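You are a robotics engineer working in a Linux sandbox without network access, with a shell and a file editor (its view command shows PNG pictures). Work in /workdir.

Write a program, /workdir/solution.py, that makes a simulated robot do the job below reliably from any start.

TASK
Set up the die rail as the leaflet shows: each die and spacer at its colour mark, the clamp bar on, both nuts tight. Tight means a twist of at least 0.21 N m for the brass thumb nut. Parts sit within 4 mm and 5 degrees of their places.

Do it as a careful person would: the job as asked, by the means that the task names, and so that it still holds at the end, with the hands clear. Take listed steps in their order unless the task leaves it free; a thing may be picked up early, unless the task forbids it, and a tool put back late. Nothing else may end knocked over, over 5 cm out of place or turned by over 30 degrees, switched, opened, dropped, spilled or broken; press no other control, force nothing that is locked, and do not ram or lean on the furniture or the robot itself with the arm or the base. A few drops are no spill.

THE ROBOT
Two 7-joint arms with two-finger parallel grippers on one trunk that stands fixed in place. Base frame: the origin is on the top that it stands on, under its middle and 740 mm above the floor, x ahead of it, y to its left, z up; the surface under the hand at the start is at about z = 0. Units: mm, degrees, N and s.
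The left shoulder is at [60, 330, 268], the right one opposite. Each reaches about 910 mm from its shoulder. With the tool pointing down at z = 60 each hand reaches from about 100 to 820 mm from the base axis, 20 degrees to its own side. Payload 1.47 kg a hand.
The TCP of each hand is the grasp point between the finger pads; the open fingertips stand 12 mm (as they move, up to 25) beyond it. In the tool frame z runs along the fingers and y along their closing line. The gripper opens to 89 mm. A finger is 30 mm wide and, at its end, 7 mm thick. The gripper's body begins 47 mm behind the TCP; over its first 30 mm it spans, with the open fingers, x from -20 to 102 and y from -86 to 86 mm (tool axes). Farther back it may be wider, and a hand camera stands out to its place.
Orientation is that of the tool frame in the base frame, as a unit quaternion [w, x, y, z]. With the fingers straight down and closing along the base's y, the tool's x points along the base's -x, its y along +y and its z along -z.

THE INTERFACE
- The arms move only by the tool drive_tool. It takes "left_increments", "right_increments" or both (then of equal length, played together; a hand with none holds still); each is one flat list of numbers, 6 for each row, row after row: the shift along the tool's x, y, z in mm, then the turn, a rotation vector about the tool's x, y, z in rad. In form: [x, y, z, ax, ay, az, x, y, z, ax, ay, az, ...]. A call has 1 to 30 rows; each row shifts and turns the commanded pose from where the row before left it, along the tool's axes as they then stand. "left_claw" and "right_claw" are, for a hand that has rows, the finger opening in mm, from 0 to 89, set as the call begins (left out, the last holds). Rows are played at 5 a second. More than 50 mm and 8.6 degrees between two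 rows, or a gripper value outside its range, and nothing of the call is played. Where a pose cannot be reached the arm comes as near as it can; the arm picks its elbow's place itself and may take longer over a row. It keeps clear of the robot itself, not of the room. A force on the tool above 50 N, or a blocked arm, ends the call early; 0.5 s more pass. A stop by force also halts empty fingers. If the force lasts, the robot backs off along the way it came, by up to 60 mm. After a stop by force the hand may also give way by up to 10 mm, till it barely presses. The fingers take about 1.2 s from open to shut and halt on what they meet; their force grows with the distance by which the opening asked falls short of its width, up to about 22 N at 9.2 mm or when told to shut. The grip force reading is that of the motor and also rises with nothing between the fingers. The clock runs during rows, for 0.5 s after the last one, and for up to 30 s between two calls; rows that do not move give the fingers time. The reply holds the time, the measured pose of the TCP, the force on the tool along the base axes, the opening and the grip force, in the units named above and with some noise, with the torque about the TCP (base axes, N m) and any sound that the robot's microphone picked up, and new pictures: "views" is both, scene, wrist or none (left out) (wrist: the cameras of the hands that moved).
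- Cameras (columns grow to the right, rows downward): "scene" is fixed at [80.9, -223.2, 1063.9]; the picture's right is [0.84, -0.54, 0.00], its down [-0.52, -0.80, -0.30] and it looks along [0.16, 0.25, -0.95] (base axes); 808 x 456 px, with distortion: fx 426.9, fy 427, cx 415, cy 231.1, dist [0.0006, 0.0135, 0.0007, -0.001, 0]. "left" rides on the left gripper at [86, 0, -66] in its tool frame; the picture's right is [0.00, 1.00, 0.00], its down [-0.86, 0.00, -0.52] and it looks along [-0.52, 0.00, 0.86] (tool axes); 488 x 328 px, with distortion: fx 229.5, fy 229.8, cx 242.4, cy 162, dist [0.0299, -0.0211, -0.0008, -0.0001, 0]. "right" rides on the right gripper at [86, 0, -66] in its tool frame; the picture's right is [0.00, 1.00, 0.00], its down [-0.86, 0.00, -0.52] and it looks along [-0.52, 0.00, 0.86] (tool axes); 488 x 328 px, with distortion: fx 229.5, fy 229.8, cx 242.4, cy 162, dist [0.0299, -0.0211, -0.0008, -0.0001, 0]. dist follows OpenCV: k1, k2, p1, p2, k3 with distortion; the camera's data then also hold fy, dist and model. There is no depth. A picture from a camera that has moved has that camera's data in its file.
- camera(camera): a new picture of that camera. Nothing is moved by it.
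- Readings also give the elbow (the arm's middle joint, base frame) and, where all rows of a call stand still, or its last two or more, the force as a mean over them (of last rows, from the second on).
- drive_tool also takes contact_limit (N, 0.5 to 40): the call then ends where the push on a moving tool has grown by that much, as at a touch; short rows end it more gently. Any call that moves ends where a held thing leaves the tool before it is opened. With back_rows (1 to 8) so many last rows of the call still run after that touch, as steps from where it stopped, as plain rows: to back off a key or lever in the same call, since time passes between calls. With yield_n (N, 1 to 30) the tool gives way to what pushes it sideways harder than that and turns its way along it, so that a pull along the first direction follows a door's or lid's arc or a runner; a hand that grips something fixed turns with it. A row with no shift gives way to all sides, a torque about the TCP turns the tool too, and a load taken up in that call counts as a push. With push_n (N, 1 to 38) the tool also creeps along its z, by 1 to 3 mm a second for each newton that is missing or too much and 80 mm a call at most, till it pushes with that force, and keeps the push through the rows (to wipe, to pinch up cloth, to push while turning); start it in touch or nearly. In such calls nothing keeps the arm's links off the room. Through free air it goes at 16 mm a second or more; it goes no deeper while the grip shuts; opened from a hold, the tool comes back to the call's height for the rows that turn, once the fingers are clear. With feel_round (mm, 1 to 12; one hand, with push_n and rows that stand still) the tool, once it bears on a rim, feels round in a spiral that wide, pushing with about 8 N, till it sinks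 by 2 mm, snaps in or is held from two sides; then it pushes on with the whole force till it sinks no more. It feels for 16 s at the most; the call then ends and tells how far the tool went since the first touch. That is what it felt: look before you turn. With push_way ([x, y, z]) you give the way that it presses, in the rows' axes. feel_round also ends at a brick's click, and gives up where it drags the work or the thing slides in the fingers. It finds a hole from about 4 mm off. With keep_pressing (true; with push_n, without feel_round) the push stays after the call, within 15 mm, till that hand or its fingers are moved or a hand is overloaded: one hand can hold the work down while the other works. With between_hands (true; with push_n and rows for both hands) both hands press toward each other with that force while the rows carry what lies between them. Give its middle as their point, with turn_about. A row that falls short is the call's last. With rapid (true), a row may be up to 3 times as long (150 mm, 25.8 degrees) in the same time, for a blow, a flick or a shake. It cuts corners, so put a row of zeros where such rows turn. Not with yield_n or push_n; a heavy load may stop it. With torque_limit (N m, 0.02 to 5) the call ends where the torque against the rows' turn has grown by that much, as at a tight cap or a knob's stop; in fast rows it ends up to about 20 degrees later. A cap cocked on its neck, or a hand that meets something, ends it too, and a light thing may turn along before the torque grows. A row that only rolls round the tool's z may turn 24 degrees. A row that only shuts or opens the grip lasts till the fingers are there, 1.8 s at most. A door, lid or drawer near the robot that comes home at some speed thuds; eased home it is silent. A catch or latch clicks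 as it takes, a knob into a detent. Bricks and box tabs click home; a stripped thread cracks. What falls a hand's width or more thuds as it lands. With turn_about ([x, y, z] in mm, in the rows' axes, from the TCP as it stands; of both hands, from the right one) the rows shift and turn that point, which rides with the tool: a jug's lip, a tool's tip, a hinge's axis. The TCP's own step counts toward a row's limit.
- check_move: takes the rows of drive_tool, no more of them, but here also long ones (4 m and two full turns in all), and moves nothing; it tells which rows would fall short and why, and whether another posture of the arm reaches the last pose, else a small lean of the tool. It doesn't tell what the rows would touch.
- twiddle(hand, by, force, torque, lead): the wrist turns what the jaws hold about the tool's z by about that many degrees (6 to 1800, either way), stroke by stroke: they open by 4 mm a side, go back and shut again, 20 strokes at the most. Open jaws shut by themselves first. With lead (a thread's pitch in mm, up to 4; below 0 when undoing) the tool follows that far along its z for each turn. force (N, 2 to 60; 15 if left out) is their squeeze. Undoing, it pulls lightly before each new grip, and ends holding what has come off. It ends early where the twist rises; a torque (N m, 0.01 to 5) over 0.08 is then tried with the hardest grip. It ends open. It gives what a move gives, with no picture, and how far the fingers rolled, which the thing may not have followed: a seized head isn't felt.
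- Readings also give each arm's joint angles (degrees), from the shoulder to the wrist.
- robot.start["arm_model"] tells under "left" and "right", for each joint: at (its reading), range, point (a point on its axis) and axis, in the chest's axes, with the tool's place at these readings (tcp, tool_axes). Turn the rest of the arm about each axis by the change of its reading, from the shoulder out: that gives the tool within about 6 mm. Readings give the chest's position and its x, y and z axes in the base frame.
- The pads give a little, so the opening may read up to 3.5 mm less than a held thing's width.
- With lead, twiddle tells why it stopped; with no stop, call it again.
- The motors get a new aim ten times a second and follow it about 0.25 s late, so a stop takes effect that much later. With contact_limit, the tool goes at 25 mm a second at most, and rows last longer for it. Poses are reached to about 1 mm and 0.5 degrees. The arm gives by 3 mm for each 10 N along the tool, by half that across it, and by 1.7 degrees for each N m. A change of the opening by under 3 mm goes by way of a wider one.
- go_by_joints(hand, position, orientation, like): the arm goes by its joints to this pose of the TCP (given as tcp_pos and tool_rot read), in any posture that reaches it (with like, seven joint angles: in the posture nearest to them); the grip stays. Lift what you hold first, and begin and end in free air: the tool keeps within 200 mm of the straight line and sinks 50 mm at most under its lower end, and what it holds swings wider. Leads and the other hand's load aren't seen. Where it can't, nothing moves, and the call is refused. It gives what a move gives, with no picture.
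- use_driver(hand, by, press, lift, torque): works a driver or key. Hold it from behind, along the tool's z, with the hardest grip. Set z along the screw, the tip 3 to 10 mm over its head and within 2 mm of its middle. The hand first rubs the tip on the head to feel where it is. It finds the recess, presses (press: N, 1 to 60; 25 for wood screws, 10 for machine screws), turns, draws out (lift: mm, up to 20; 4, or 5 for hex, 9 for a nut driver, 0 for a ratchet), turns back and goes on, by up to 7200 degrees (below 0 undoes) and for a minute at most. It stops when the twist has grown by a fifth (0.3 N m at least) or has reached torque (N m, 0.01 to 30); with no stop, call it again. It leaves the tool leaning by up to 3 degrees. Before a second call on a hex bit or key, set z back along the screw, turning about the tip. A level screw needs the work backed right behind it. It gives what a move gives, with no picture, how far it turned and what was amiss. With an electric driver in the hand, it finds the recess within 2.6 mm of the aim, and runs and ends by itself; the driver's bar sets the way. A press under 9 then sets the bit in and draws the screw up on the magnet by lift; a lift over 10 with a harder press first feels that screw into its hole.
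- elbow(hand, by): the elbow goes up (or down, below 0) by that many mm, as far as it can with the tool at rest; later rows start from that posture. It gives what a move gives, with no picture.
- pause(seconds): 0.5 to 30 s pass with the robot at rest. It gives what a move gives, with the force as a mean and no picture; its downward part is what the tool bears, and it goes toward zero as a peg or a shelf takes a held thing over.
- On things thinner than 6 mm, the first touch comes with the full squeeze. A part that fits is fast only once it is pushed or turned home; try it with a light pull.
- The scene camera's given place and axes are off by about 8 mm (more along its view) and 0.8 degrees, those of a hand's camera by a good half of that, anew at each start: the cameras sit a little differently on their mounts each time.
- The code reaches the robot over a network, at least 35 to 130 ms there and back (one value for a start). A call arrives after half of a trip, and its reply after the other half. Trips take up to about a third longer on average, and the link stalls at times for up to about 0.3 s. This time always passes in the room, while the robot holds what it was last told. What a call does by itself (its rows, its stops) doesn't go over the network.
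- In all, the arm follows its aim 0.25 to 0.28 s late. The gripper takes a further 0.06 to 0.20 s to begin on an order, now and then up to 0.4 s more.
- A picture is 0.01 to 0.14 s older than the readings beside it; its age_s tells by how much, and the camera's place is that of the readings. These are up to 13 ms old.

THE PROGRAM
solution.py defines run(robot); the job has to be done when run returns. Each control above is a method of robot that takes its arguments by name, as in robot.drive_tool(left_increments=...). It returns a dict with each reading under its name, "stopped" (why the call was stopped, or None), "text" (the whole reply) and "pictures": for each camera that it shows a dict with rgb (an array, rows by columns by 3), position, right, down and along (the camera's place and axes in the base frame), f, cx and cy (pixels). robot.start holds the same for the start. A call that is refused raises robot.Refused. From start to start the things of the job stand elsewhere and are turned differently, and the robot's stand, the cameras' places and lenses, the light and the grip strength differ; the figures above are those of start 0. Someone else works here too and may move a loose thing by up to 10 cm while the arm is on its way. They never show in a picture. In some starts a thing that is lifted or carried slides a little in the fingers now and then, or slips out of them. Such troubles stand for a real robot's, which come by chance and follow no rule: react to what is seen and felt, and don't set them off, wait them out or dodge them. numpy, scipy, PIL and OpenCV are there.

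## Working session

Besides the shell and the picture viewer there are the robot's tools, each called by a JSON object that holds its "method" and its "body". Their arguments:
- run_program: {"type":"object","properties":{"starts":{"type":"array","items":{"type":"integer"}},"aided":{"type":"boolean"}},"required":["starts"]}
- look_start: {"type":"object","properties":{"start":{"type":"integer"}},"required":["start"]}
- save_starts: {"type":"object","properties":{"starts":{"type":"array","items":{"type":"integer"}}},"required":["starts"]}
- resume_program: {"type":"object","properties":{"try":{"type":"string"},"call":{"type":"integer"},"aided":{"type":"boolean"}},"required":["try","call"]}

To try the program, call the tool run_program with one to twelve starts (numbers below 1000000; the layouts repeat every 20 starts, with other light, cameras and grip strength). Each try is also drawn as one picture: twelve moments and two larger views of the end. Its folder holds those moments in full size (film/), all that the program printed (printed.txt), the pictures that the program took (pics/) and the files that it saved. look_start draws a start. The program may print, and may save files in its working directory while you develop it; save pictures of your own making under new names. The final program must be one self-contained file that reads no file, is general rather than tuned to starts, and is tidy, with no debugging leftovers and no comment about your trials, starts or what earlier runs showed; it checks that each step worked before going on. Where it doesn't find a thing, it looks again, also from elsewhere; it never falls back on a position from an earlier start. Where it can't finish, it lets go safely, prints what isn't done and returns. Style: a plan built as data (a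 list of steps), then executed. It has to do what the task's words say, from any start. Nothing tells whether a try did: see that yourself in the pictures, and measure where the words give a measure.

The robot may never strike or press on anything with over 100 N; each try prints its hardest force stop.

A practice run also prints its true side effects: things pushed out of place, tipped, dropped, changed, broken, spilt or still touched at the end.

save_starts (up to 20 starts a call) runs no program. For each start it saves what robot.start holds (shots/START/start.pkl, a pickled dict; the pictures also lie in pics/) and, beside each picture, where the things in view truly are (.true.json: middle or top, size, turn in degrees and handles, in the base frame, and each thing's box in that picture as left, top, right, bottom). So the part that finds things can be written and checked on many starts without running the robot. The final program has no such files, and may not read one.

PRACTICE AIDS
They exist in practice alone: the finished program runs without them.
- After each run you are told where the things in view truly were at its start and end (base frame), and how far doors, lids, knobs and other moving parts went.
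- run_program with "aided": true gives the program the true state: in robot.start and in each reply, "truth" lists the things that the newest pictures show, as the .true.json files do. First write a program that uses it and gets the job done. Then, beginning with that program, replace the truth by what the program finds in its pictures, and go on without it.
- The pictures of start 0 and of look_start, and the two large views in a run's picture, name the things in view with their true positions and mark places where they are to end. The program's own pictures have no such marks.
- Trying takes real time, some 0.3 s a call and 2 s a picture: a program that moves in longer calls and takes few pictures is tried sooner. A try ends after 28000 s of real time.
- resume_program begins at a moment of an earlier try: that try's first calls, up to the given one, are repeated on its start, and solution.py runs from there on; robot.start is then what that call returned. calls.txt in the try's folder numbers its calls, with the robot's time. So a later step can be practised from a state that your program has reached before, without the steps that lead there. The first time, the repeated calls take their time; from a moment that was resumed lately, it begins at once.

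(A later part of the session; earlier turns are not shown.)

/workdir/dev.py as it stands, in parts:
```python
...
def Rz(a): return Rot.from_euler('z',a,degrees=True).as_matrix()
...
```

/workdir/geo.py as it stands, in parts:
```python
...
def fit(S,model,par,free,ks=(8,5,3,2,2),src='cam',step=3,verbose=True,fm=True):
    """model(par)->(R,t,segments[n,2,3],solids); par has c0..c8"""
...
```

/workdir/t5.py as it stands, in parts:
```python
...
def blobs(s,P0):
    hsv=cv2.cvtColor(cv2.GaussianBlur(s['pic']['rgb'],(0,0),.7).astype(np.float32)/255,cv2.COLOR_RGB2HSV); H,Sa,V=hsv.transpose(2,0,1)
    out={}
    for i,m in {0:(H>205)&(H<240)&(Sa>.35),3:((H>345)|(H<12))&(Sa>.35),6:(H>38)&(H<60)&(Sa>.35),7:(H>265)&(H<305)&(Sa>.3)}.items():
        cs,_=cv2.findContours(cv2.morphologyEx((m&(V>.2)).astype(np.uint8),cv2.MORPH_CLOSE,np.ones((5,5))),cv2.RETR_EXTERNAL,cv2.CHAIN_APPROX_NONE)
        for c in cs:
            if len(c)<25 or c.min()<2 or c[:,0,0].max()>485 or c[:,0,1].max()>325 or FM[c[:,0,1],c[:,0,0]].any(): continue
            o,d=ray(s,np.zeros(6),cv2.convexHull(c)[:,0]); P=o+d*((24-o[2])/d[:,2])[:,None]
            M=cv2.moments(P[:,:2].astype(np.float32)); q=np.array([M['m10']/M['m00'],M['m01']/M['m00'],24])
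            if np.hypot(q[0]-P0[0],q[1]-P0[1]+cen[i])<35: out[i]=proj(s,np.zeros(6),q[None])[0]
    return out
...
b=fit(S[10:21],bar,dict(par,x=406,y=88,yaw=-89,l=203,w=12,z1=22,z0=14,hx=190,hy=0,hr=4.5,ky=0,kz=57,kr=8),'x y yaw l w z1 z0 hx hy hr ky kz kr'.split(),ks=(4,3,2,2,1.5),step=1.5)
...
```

View /workdir/view/a.png

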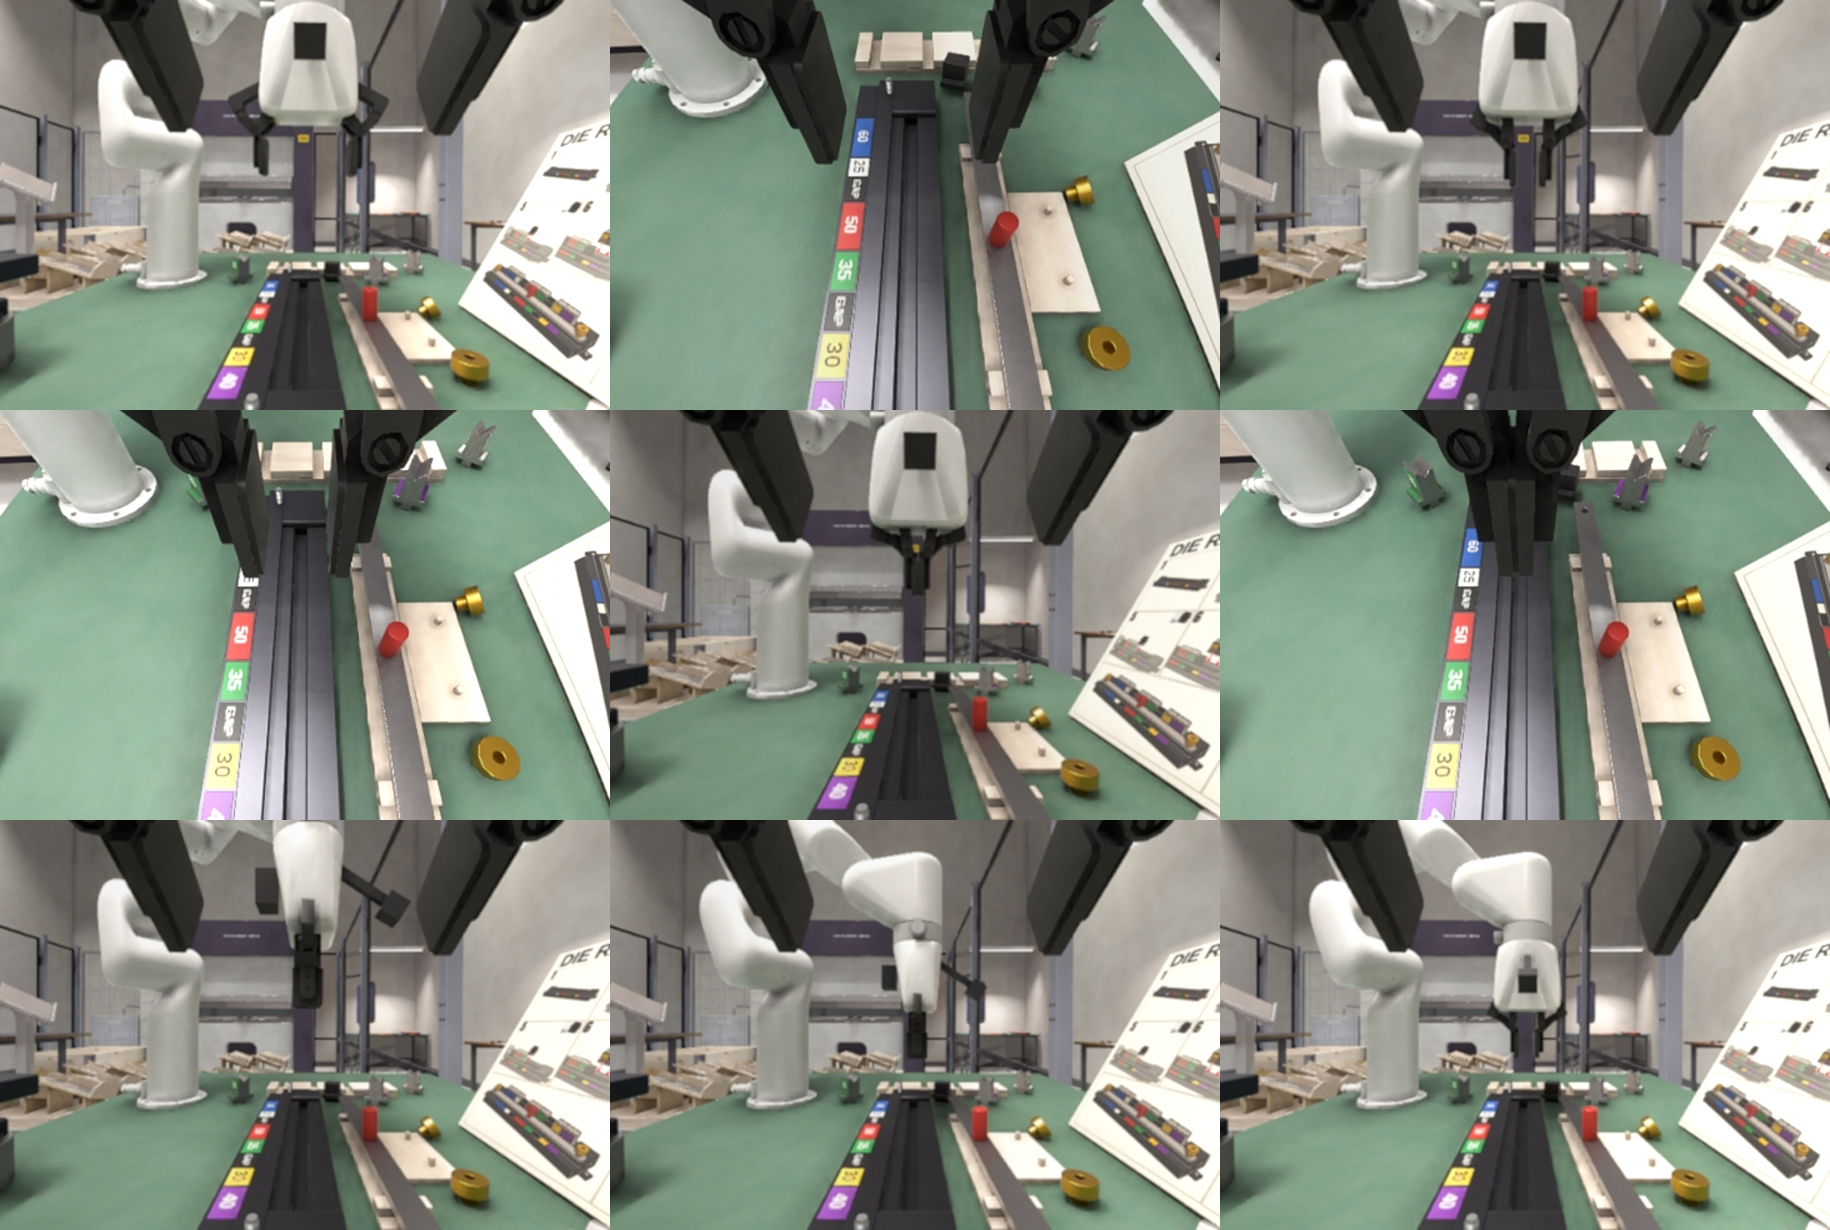

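View /workdir/view/b.png

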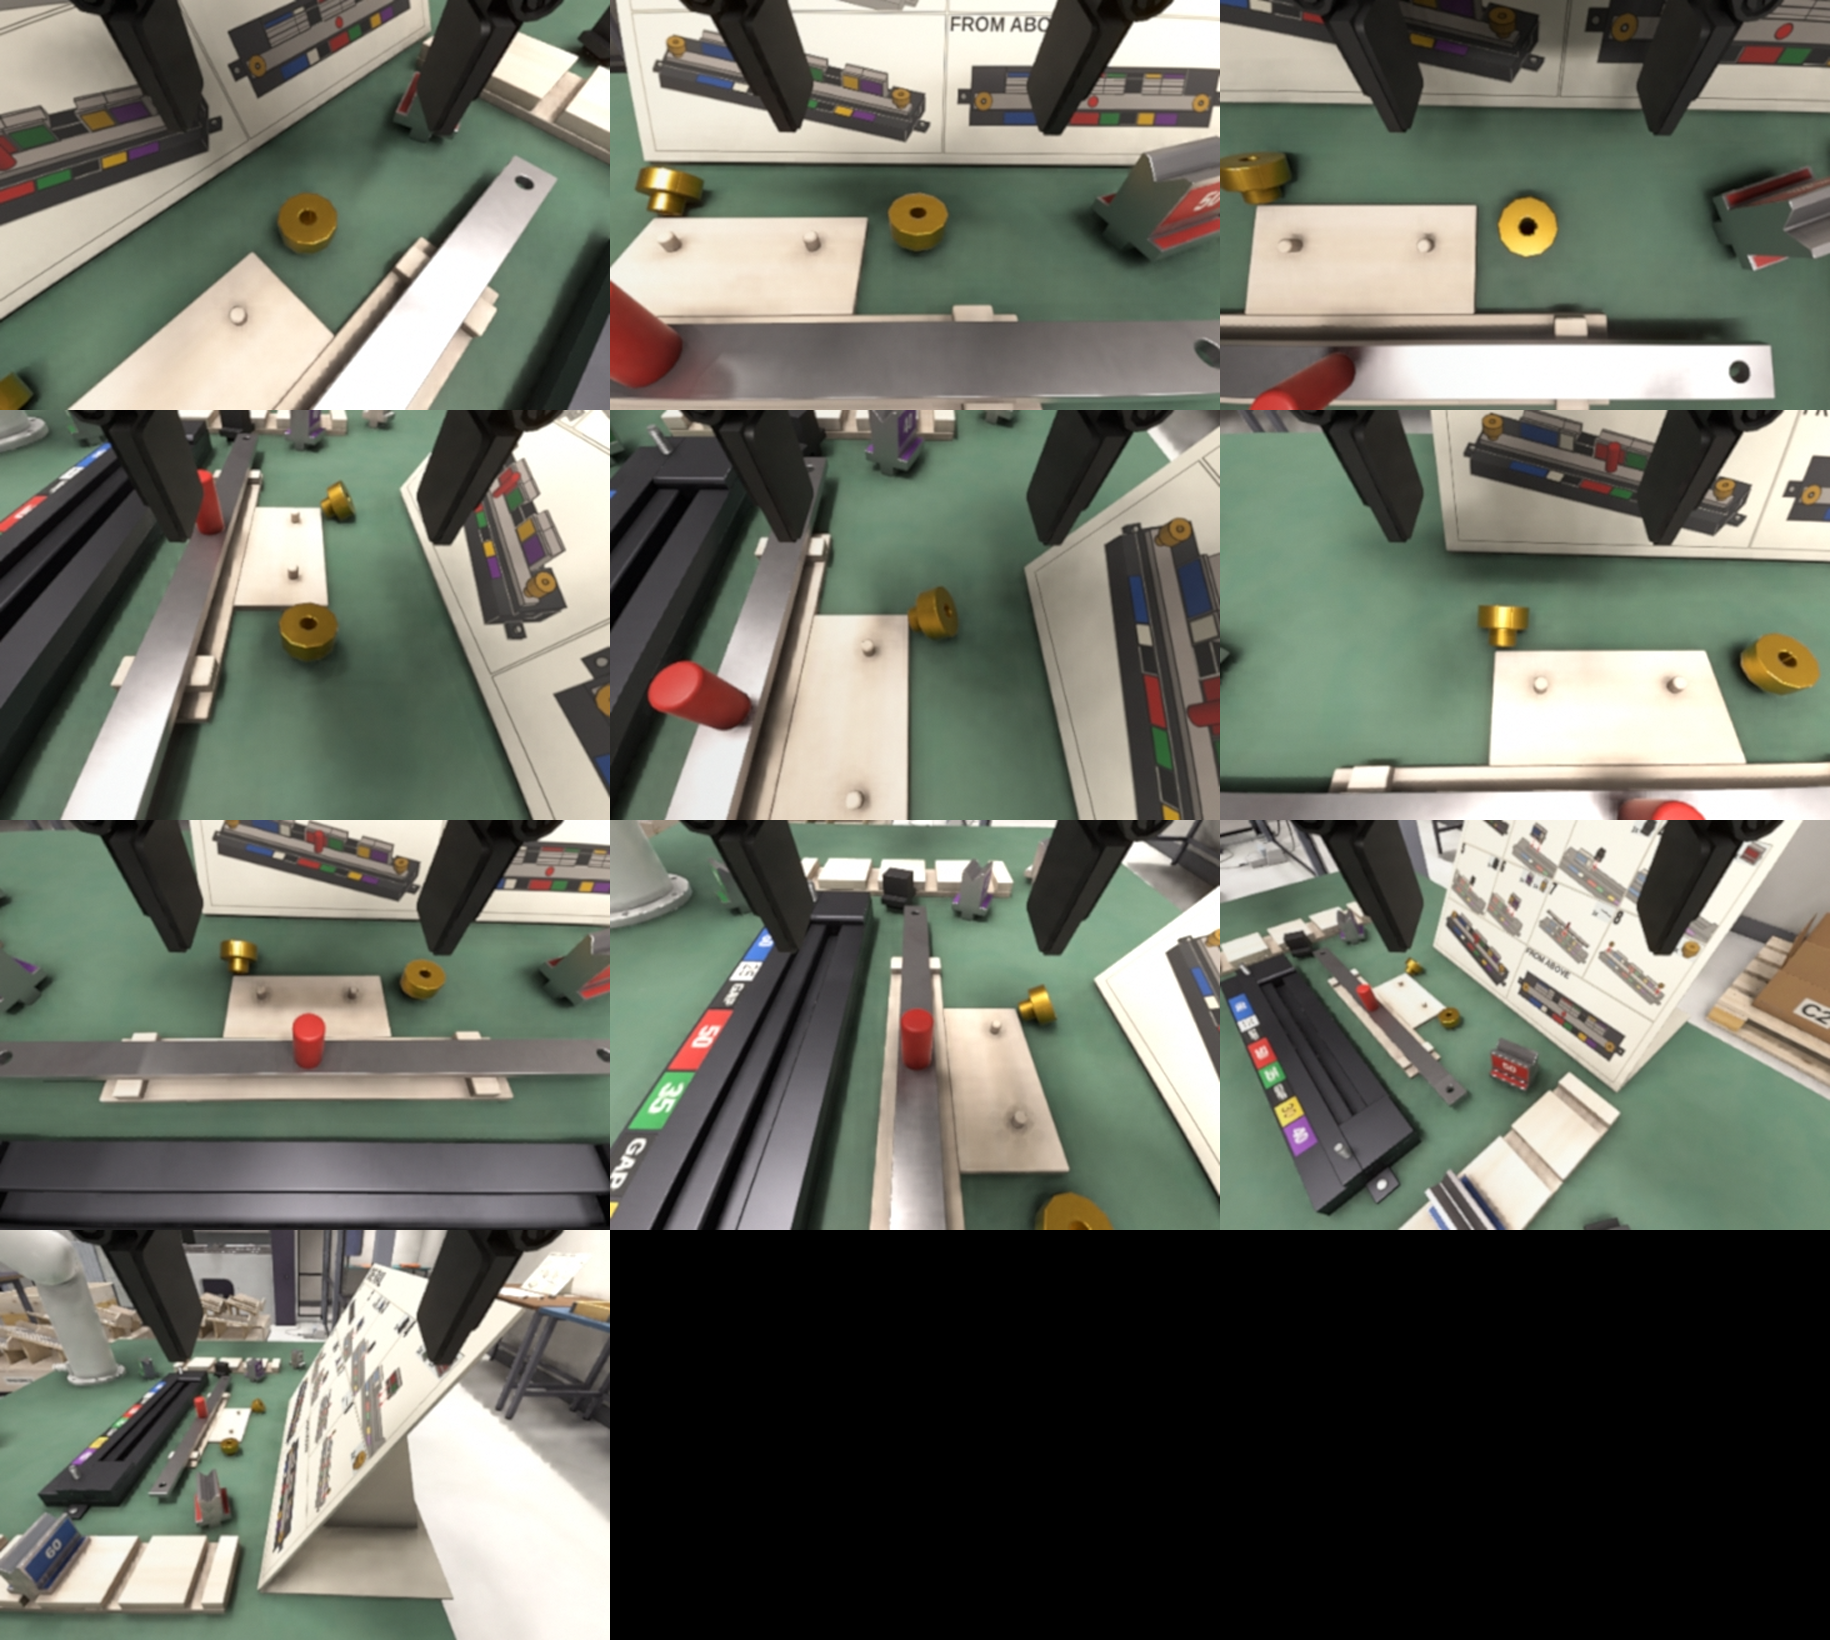

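```bash
cd /workdir; sed -i 's/if len(c)<25 or/if len(c)<25 or cv2.contourArea(c)<30 or/' t5.py; time python3 t5.py
```

```text
[4, 3, 2, 2, 3, 2, 3, 3, 2, 2]
[-6.300e-01 -2.000e-01 -7.900e-01  1.570e+00 -7.080e+00 -2.260e+00
  2.717e+02  8.966e+01  2.352e+01 -8.993e+01] 0.2963440303134277
x=271.65 y=89.69 yaw=-89.95 z=24.14 c0=-0.56 c1=-0.18 c2=-0.74 c3=1.60 c4=-6.34 c5=-3.43 w=10.11 g=0.28 m=0.83
med 0.15 [0.26, 0.16, 0.13, 0.14, 0.16, 0.1, 0.16, 0.13, 0.36, 0.1]
sx=192.12 sy=25.73 sz=50.94 sr=3.27
med 0.401 [0.37, 0.18, 0.98, 0.32, 0.64, 0.75, 0.22, 0.58, 0.33, 0.62]
sx=190.29 sy=25.47 sz=57.20 sr=4.23
med 0.35 [0.43, 0.16, 0.15, 0.36, 0.18, 0.51, 0.44, 0.15, 0.65, 0.42]
sx=190.88 sy=25.37 sz=58.63 sr=4.10
med 0.403 [0.61, 0.38, 0.28, 0.65, 0.19, 0.17, 0.12, 1.2, 0.44, 0.41]
x=473.98 y=-0.11 z=10.66 spin=0.47 R=14.96 zh=-0.56 rh=4.30
med 0.25 [0.13, 0.35, 0.56, 0.18]
x=497.69 y=144.52 z=11.40 yaw=87.13 tilt=58.10 r=7.28
med 0.254 [0.31, 0.19, 0.34, 0.24, 0.24]
x=405.45 y=87.43 yaw=-89.20 l=203.12 w=11.79 z1=20.67 z0=13.62 hx=187.15 hy=-0.15 hr=4.72 ky=-0.10 kz=56.15 kr=8.75
med 0.25 [0.26, 0.25, 0.18, 0.16, 0.12, 0.79, 0.4, 0.2, 0.24, 0.56, 0.16]
x=434.32 y=87.74 yaw=-89.24 b=-6.27 h=5.46 px=59.94 ph=5.59 l0=102.14 l1=117.98 la=-50.93 lb=-6.91 lh=13.31 nx=35.03 ny=29.02 nz=14.39
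med 0.188 [0.26, 0.16, 0.15, 0.15, 0.13, 0.28, 0.18, 0.19, 0.23, 0.19, 0.35]
x=384.79 y=-215.72 yaw=-89.97 s=74.77 w=7.61
med 0.202 [0.08, 0.54, 0.17]
real	0m28.127s
user	0m32.947s
sys	0m1.657s
```

View /workdir/view/a.png

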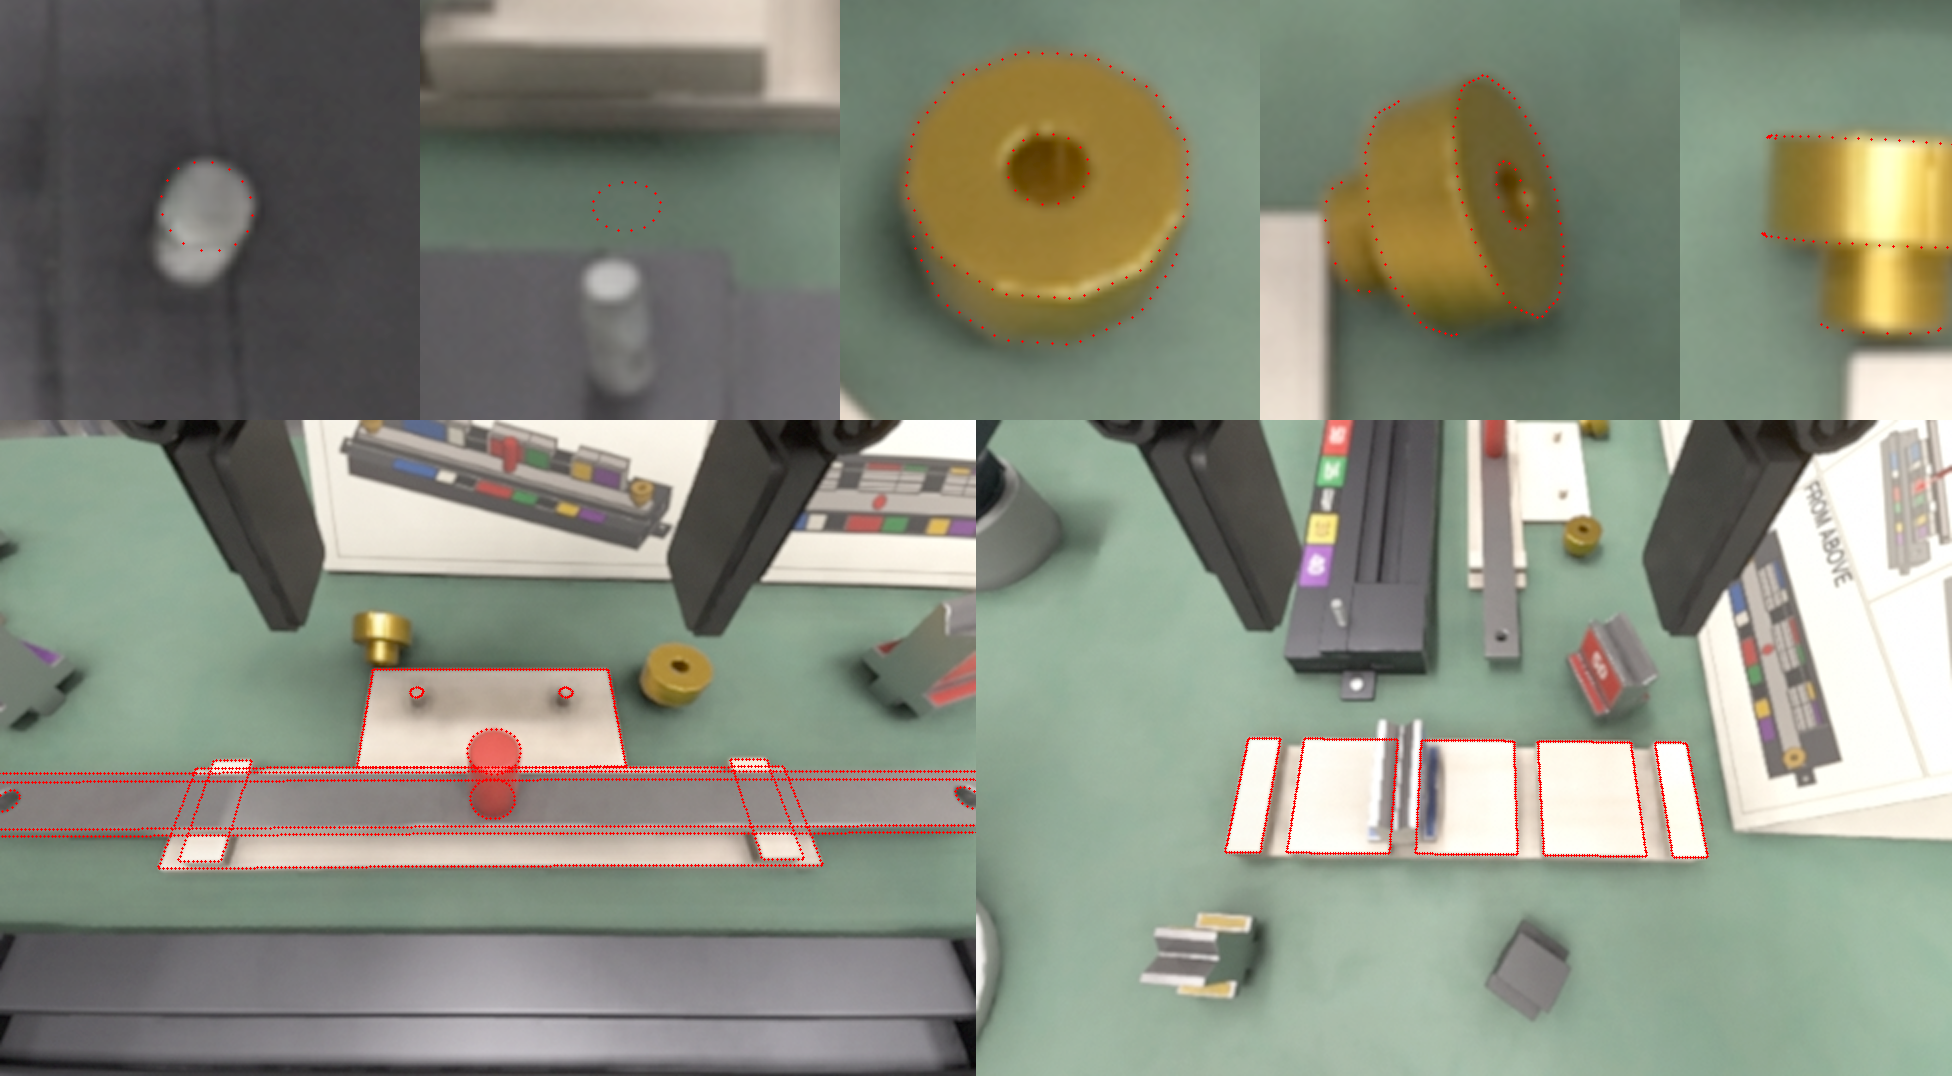

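View /workdir/view/b.png

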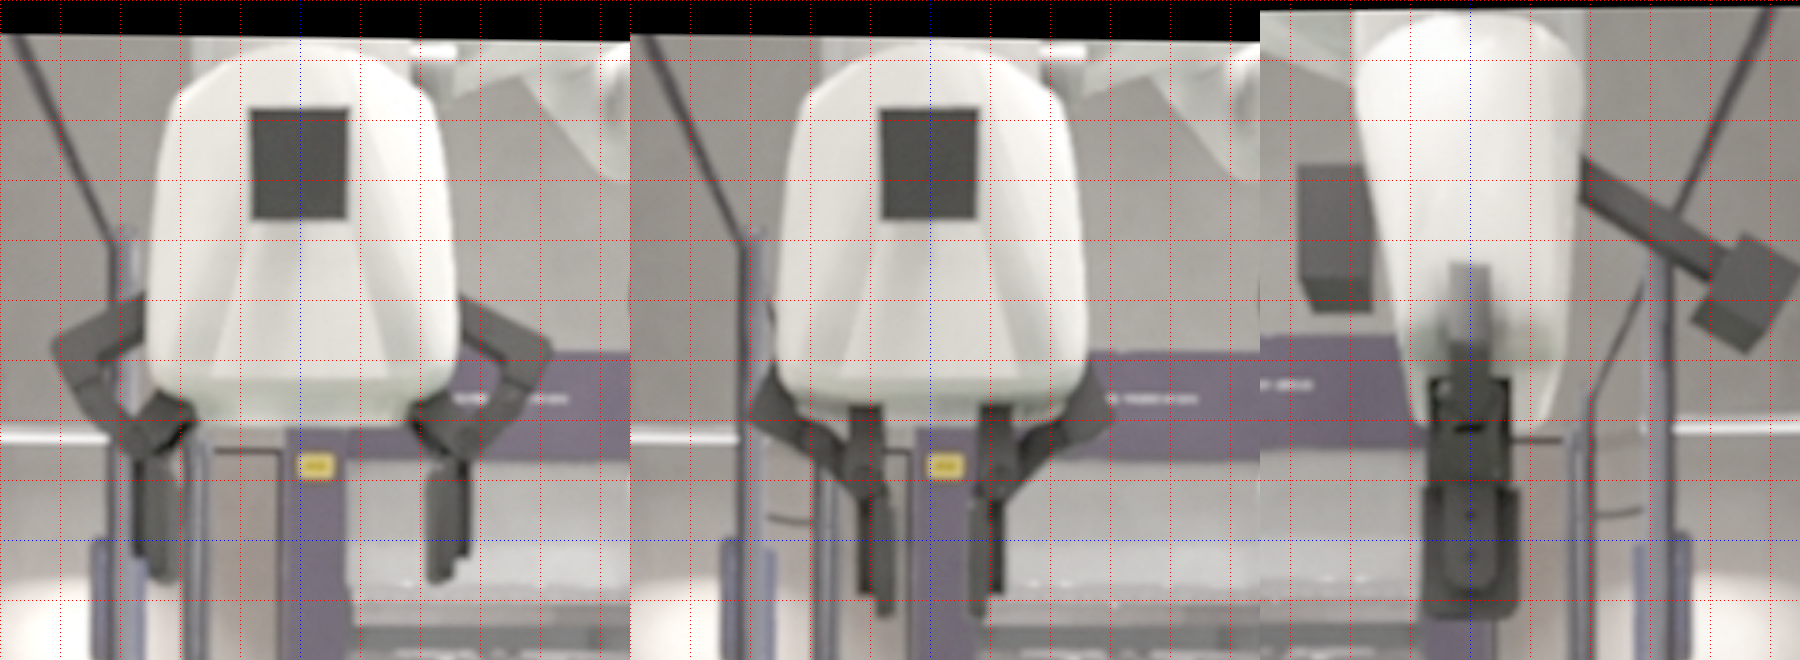

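```bash
cd /workdir; cat > t6.py <<'EOF'
from geo import *
S=pickle.load(open('runs/005_start17/shots.pkl','rb')); par=pickle.load(open('cal17.pkl','rb'))
exec(open('t5.py').read().split("def circ")[1].join(["def circ",""]).split("for sz in")[0])
for SS,pp in((S[:10],par),(pickle.load(open('runs/004_start0/shots.pkl','rb'))[:13],pickle.load(open('cal1.pkl','rb')))):
  for sz in(48,50,52): fit(SS,studs,dict(pp,sx=187,sy=25.7,sz=sz,sr=3.7),'sx sy sz sr'.split(),ks=(3,2,2,1.5),step=1)
A=[];b=[]
for s in S:
    if s['cam']!='right': continue
    p,R=pose(s['read'],'right'); A.append(np.c_[R,np.eye(3)]); b.append(s['pic']['position']-p)
x=np.linalg.lstsq(np.vstack(A),np.concatenate(b),rcond=None)[0]; print(x.round(2),(np.vstack(A)@x-np.concatenate(b)).reshape(-1,3).std(0))
print(np.mean([pose(s['read'],s['cam'])[1].T@np.array([s['pic'][k] for k in('right','down','along')]).T for s in S],0).round(5))
def leaf(p):
    c=[(-210,0,p['z0']),(210,0,p['z0']),(210,p['d'],p['h']),(-210,p['d'],p['h'])]
    return Rz(p['yaw']),np.array([p['x'],p['y'],0]),[(c[i-1],c[i]) for i in range(4)],[]
fit([S[i] for i in(15,16,17,21,22,23,24,25,27)],leaf,dict(par,x=557,y=-24,yaw=-91,z0=2,d=184,h=264),'x y yaw z0 d h'.split(),ks=(6,4,3,2),step=6)
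EOF
python3 t6.py
mkdir -p src; cat > src/a_shapes.py <<'EOF'
"""Set up the die rail: seat six dies and two spacers, lay the clamp bar on, tighten both nuts.

The hand cameras are calibrated on the rail's colour marks. Every thing is then found by matching
its known shape in several pictures, and grips and paths are checked against those shapes.
Units are mm, degrees and N; a pose is a 4 x 4 matrix in the base frame.
"""
import itertools
from dataclasses import dataclass
from functools import cached_property, lru_cache

import cv2
import numpy as np
from numpy.linalg import inv, norm
from scipy.optimize import least_squares
from scipy.spatial.transform import Rotation


class Trouble(Exception):
    """A step did not work as planned; it may be tried again."""


# ---------------------------------------------------------------- poses

X, Y, Z = np.eye(3)


def frame(axes=np.eye(3), origin=(0, 0, 0)):
    axes, origin = np.asarray(axes, float), np.asarray(origin, float)
    pose = np.zeros(np.broadcast_shapes(axes.shape[:-2], origin.shape[:-1]) + (4, 4))
    pose[..., :3, :3], pose[..., :3, 3], pose[..., 3, 3] = axes, origin, 1
    return pose


def shift(*origin):
    return frame(origin=origin if len(origin) == 3 else origin[0])


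def turn(axis, degrees):
    return frame(Rotation.from_rotvec(np.radians(degrees)[..., None] * axis).as_matrix())


def apply(pose, points):
    return points @ np.swapaxes(pose[..., :3, :3], -1, -2) + (
        pose[..., None, :3, 3] if np.ndim(points) > 1 else pose[..., :3, 3])


def unit(vectors):
    return vectors / (norm(vectors, axis=-1, keepdims=True) + 1e-12)


def twist(pose):
    """The rotation vector of a pose, in degrees."""
    return np.degrees(Rotation.from_matrix(pose[..., :3, :3]).as_rotvec())


def nudge(pose, steps, pivot):
    """The pose turned about a point by steps[:3] (degrees) and shifted by steps[3:]."""
    axes = Rotation.from_rotvec(np.radians(steps[..., :3])).as_matrix()
    return frame(axes, pivot + steps[..., 3:] - axes @ pivot) @ pose


def heading(pose):
    return np.degrees(np.arctan2(pose[1, 0], pose[0, 0]))


def lean(pose):
    """The angle between a pose's z axis and the vertical, in degrees."""
    return np.degrees(np.arccos(np.clip(pose[..., 2, 2], -1, 1)))


def grid(*axes):
    return np.stack(np.meshgrid(*axes, indexing="ij"), -1).reshape(-1, len(axes)).astype(float)


# ---------------------------------------------------------------- shapes

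class Solid:
    """A convex outline drawn out along an axis. A thin one is a label on another solid."""

    def __init__(self, outline, low, high, material, axis=2):
        outline = np.array(outline, float)
        order = np.argsort([a for a in range(3) if a != axis] + [axis])
        self.rims = [np.c_[outline, np.full(len(outline), h)][:, order] for h in (low, high)]
        self.corners = np.vstack(self.rims)
        self.middle = self.corners.mean(0)
        self.axis = np.eye(3)[axis]
        walls = unit(np.cross(np.roll(self.rims[0], -1, 0) - self.rims[0], self.axis))
        walls *= np.sign(walls[0] @ (self.rims[0][0] - self.middle))
        self.normals = np.vstack([walls, -self.axis, self.axis])
        self.offsets = (self.normals @ self.corners.T).max(1)
        self.material = material
        self.thin = np.ptp(self.corners, axis=0).min() < 0.5

    def depth(self, points):
        return (self.offsets - points @ self.normals.T).min(-1)

    def edges(self):
        """Each edge's two ends and the normals of the faces that meet there."""
        count = len(self.rims[0])
        for i in range(count):
            yield self.rims[0][i], self.rims[1][i], self.normals[i - 1 if i else count - 1], self.normals[i]
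            for side, rim in enumerate(self.rims):
                yield rim[i], rim[(i + 1) % count], self.normals[i], self.normals[count + side]

    def faces(self):
        for normal, offset in zip(self.normals, self.offsets):
            yield self.corners[abs(self.corners @ normal - offset) < 1e-6], normal


def box(x0, x1, y0, y1, z0, z1, material):
    return Solid([(x0, y0), (x1, y0), (x1, y1), (x0, y1)], z0, z1, material)


def peg(x, y, radius, z0, z1, material, sides=12):
    angles = np.arange(sides) * 2 * np.pi / sides
    return Solid(np.c_[x + radius * np.cos(angles), y + radius * np.sin(angles)], z0, z1, material)


class Bodies:
    """Solids at their poses, gathered for distance and sight tests."""

    def __init__(self, placed):
        self.placed = [(solid, pose) for solid, pose in placed if not solid.thin]
        self.planes, self.bounds = [], np.zeros((len(self.placed), 2, 3))
        for i, (solid, pose) in enumerate(self.placed):
            normals = solid.normals @ pose[:3, :3].T
            self.planes.append(np.c_[normals, solid.offsets + normals @ pose[:3, 3]])
            corners = apply(pose, solid.corners)
            self.bounds[i] = corners.min(0), corners.max(0)

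    def distance(self, points, radii=0.0, cap=40.0):
        """How far each ball is from the nearest solid, up to the cap."""
        flat = points.reshape(-1, 3)
        radii = np.broadcast_to(radii, points.shape[:-1]).ravel()
        result = np.full(len(flat), cap)
        reach = radii + cap
        low, high = flat.min(0) - reach.max(), flat.max(0) + reach.max()
        x, y, z = np.ascontiguousarray(flat.T)
        for i in np.flatnonzero((self.bounds[:, 0] < high).all(1) & (self.bounds[:, 1] > low).all(1)):
            (x0, y0, z0), (x1, y1, z1) = self.bounds[i]
            outside = np.sqrt((x - x.clip(x0, x1)) ** 2 + (y - y.clip(y0, y1)) ** 2 + (z - z.clip(z0, z1)) ** 2)
            near = np.flatnonzero(outside < reach)
            gap = (self.planes[i][:, :3] @ flat[near].T - self.planes[i][:, 3:]).max(0)
            gap = np.where(gap > 0, np.maximum(gap, outside[near]), gap)
            result[near] = np.minimum(result[near], gap - radii[near])
        return result.reshape(points.shape[:-1])

    def hide(self, points, eye):
        """Which points cannot be seen from the eye."""
        if not self.planes:
            return np.zeros(len(points), bool)
        planes = np.vstack(self.planes)
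        starts = np.cumsum([0] + [len(p) for p in self.planes[:-1]])
        slope = planes[:, :3] @ (eye - points).T + 1e-9
        crossing = (planes[:, 3:] - 0.3 - planes[:, :3] @ points.T) / slope
        enter = np.maximum.reduceat(np.where(slope < 0, crossing, 0), starts)
        leave = np.minimum.reduceat(np.where(slope > 0, crossing, 1), starts)
        return (np.maximum(enter, 0) < leave).any(0)


class Shape:
    """A rigid shape with points sampled on its faces and along its edges."""

    def __init__(self, solids, spacing, rests=()):
        self.solids, self.spacing = solids, spacing
        self.bodies = Bodies((solid, np.eye(4)) for solid in solids)
        self.corners = np.vstack([solid.corners for solid in solids])
        self.middle = (self.corners.min(0) + self.corners.max(0)) / 2
        self.radius = norm(self.corners - self.middle, axis=1).max()
        self.rests = [self.grounded(rest) for rest in rests]

    def grounded(self, attitude):
        """The pose with this attitude that stands on the table, its middle over the origin."""
        return shift(*-apply(attitude, self.middle)[:2], -apply(attitude, self.corners)[:, 2].min()) @ attitude

    @cached_property
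    def skin(self):
        """Points, normals, areas and materials of the outer faces."""
        rows, materials = [], []
        for solid in self.solids:
            for corners, normal in solid.faces():
                first = unit(corners[1] - corners[0])
                axes = np.array([first, np.cross(normal, first)])
                low, size = (corners @ axes.T).min(0), np.ptp(corners @ axes.T, axis=0)
                if size.min() < 0.5:
                    continue
                counts = np.maximum(1, np.round(size / self.spacing)).astype(int)
                cells = low + grid(*[(np.arange(n) + 0.5) / n for n in counts]) * size
                points = cells @ axes + normal * (corners[0] @ normal)
                keep = solid.depth(points) > -1e-6
                for other in self.solids:
                    keep &= other.depth(points + 0.05 * normal) < 0
                rows += [np.r_[point, normal, np.prod(size / counts)] for point in points[keep]]
                materials += [solid.material] * int(keep.sum())
        rows = np.array(rows)
        return rows[:, :3], rows[:, 3:6], rows[:, 6], np.array(materials)

    @cached_property
    def outline(self):
        """Points, directions, the two face normals and lengths of the pieces of real edges."""
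        rows = []
        for solid in self.solids:
            for start, end, one, two in solid.edges():
                length = norm(end - start)
                if length < 0.5:
                    continue
                count = max(1, round(length / (0.7 * self.spacing)))
                points = start + np.outer((np.arange(count) + 0.5) / count, end - start)
                filled = sum(self.bodies.distance(points + 0.1 * unit(a * one + b * two)) < 0
                             for a in (-1, 1) for b in (-1, 1))
                keep = filled == 0 if solid.thin else filled % 2 == 1
                rows += [np.r_[point, (end - start) / length, one, two, length / count] for point in points[keep]]
        rows = np.array(rows)
        return rows[:, :3], rows[:, 3:6], rows[:, 6:9], rows[:, 9:12], rows[:, 12]

    def seen_edges(self, eye):
        """Which edge pieces show from an eye in the shape's frame; blunt ones only at the outline."""
        points, _, one, two, _ = self.outline
        sharp = (one * two).sum(1) < 0.75
        rim = ((eye - points) * one).sum(1) * ((eye - points) * two).sum(1) < 0
        return (sharp | rim) & ~self.bodies.hide(points, eye)


BODY, FLANGE, SHOULDER = 12.0, 20.0, 18.0       # a die's half widths, and the height of its flange's top
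DIE_TOP, SPACER_TOP = 52.0, 40.0
NUT_TOP, NUT_HEAD, NUT_FLATS = 22.0, 10.0, 29.0
BAR_TOP, KNOB_TOP, KNOB = 7.0, 43.0, 8.8
SEAT, WALL, STUD_TOP = 24.0, 32.0, 50.0         # heights on the rail
STOP, STUD_X, STUD_Y, MARK_Y = 153.4, 187.0, -27.0, -52.7

ROW = [("blue", 60), ("white", 25), ("black", 30), ("red", 50),
       ("green", 35), ("black", 30), ("yellow", 30), ("purple", 40)]
MARKS = [sum(length + 0.25 for _, length in ROW[:i]) + ROW[i][1] / 2 - 150.875 for i in range(len(ROW))]


@lru_cache(None)
def die_shape(colour, length):
    """A die or, if black, a spacer: x along the rail, z up from the foot of its tang."""
    half = length / 2
    metal = "black" if colour == "black" else "steel"
    solids = [Solid([(-5, 0), (5, 0), (6.7, 2.5), (6.7, 10), (-6.7, 10), (-6.7, 2.5)], -half, half, metal, 0),
              box(-half, half, -FLANGE, FLANGE, 10, SHOULDER, metal)]
    if colour == "black":
        solids.append(box(-half, half, -BODY, BODY, SHOULDER, SPACER_TOP, metal))
    else:
        solids.append(box(-half, half, -BODY, BODY, SHOULDER, 44, metal))
        for s in (-1, 1):
            solids += [Solid([(0, 44), (s * BODY, 44), (s * BODY, DIE_TOP), (s * 8, DIE_TOP)], -half, half, metal, 0),
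                       box(2 - half, half - 2, s * BODY, s * (BODY + 0.2), 26, 48, colour),
                       box(1.5 - half, half - 1.5, s * 13, s * 19.2, SHOULDER, SHOULDER + 0.2, colour)]
    side = 110.0 if colour == "black" else 103.2
    return Shape(solids, 5.0, [np.eye(4), turn(X, 33.7), turn(X, side), turn(Y, 90.0), turn(X, 180.0)])


NUT = Shape([peg(0, 0, 7.2, 0, NUT_HEAD, "brass"), peg(0, 0, 15, NUT_HEAD, NUT_TOP, "brass"),
             peg(0, 0, 4.2, NUT_TOP, NUT_TOP + 0.1, "brass")], 3.5,
            [np.eye(4)] + [turn(X, angle) @ turn(Z, 15.0) for angle in (53.0, 90.0, 180.0)])
BAR = Shape([box(-203, 203, -12, 12, 0, BAR_TOP, "steel"), peg(0, 0, KNOB, BAR_TOP, KNOB_TOP, "red", 16)]
            + [peg(s * STUD_X, 0, 4.8, BAR_TOP, BAR_TOP + 0.1, "any") for s in (-1, 1)], 7.0, [np.eye(4)])
RAIL = Shape([box(-210, 210, -65.3, 30, 0, 12, "rail"), box(-210, 210, -65.3, -7.8, 12, SEAT, "rail"),
              box(-210, 210, 7.8, 30, 12, SEAT, "rail"), box(-210, 210, -40, -21.5, SEAT, WALL, "rail")]
             + [solid for s in (-1, 1) for solid in (
                 box(s * STOP, s * 210, -7.8, 7.8, 12, SEAT, "rail"), box(s * STOP, s * 210, -21.5, 30, SEAT, 31, "rail"),
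                 box(s * 210, s * 232, -29, -6, 0, 4, "rail"), peg(s * 221, -17.6, 5, 4, 7, "steel"),
                 peg(s * STUD_X, STUD_Y, 4, WALL, STUD_TOP, "steel"))]
             + [box(x - length / 2 + 0.8, x + length / 2 - 0.8, MARK_Y - 10.1, MARK_Y + 10.1, SEAT, SEAT + 0.2,
                    "any" if colour == "black" else colour) for (colour, length), x in zip(ROW, MARKS)], 6.0)
BLOCK = Shape([box(-36, 36, -140, 140, 0, 9, "wood")] + [box(-36, 36, low, high, 9, 20, "wood") for low, high in (
    (-140, -120), (-105, -45), (-30, 30), (45, 105), (120, 140))], 12.0)
REST = Shape([box(-130, 130, -51, -7, 0, 6, "wood"), box(-60, 60, -7, 51, 0, 6, "wood")]
             + [solid for s in (-1, 1) for solid in (
                 box(s * 102, s * 118, -51, -7, 6, 14, "wood"), peg(s * 35, 29, 3, 6, 15, "wood"))], 10.0)
LEAFLET = Shape([Solid([(3, 0), (0, 2), (184, 264), (187, 262)], -210, 210, "paper", 0),
                 Solid([(3, 0), (187, 262), (187, 0)], -165, 165, "any", 0)], 20.0)
MAST = Shape([peg(0, 0, 52, 0, 60, "robot"), box(-125, 55, -35, 35, 60, 105, "robot"),
              Solid([(40, 105), (-25, 105), (-275, 900), (-215, 900)], -28, 28, "robot", 1)], 20.0)
TABLE = box(-3000, 3000, -3000, 3000, -500, 0, "mat")


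@dataclass(eq=False)
class Thing:
    name: str
    shape: Shape
    colour: str = ""            # the material that gives it away
    pose: np.ndarray = None     # None while its place is not known
    fitted: bool = False        # it is at its place on the rail

    @property
    def middle(self):
        return apply(self.pose, self.shape.middle)


def placed(things):
    return [(solid, thing.pose) for thing in things if thing.pose is not None for solid in thing.shape.solids]
EOF
```

```text
sx=187.09 sy=27.58 sz=49.96 sr=3.07
med 0.139 [0.17, 0.16, 0.24, 0.22, 0.34, 0.13, 0.09, 0.08, 0.06, 0.14]
sx=187.10 sy=27.58 sz=49.95 sr=3.07
med 0.143 [0.17, 0.18, 0.22, 0.22, 0.32, 0.13, 0.1, 0.08, 0.08, 0.18]
sx=187.09 sy=27.58 sz=49.95 sr=3.06
med 0.132 [0.2, 0.17, 0.24, 0.19, 0.36, 0.12, 0.09, 0.09, 0.07, 0.14]
sx=186.98 sy=27.63 sz=50.14 sr=3.05
med 0.135 [0.13, 0.09, 0.18, 0.17, 0.22, 0.29, 0.09, 0.11, 0.17, 0.16, 0.08]
sx=186.98 sy=27.63 sz=50.13 sr=3.05
med 0.14 [0.13, 0.09, 0.16, 0.18, 0.21, 0.3, 0.11, 0.11, 0.2, 0.17, 0.09]
sx=186.98 sy=27.63 sz=50.13 sr=3.05
med 0.141 [0.13, 0.08, 0.17, 0.16, 0.21, 0.31, 0.08, 0.12, 0.18, 0.14, 0.1]
[ 8.645e+01 -9.000e-02 -6.605e+01 -2.800e-01 -2.600e-01 -4.000e-02] [0.1631278  0.14183198 0.17598612]
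[[-5.7000e-04 -8.5588e-01 -5.1722e-01]
 [ 1.0000e+00 -3.9000e-04 -4.6000e-04]
 [ 1.8000e-04 -5.1722e-01  8.5587e-01]]
x=557.39 y=-20.26 yaw=-91.42 z0=5.41 d=175.47 h=258.75
med 0.206 [0.33, 0.16, 0.08, 0.23, 0.14, 0.21, 0.19, 0.36, 0.32]
```

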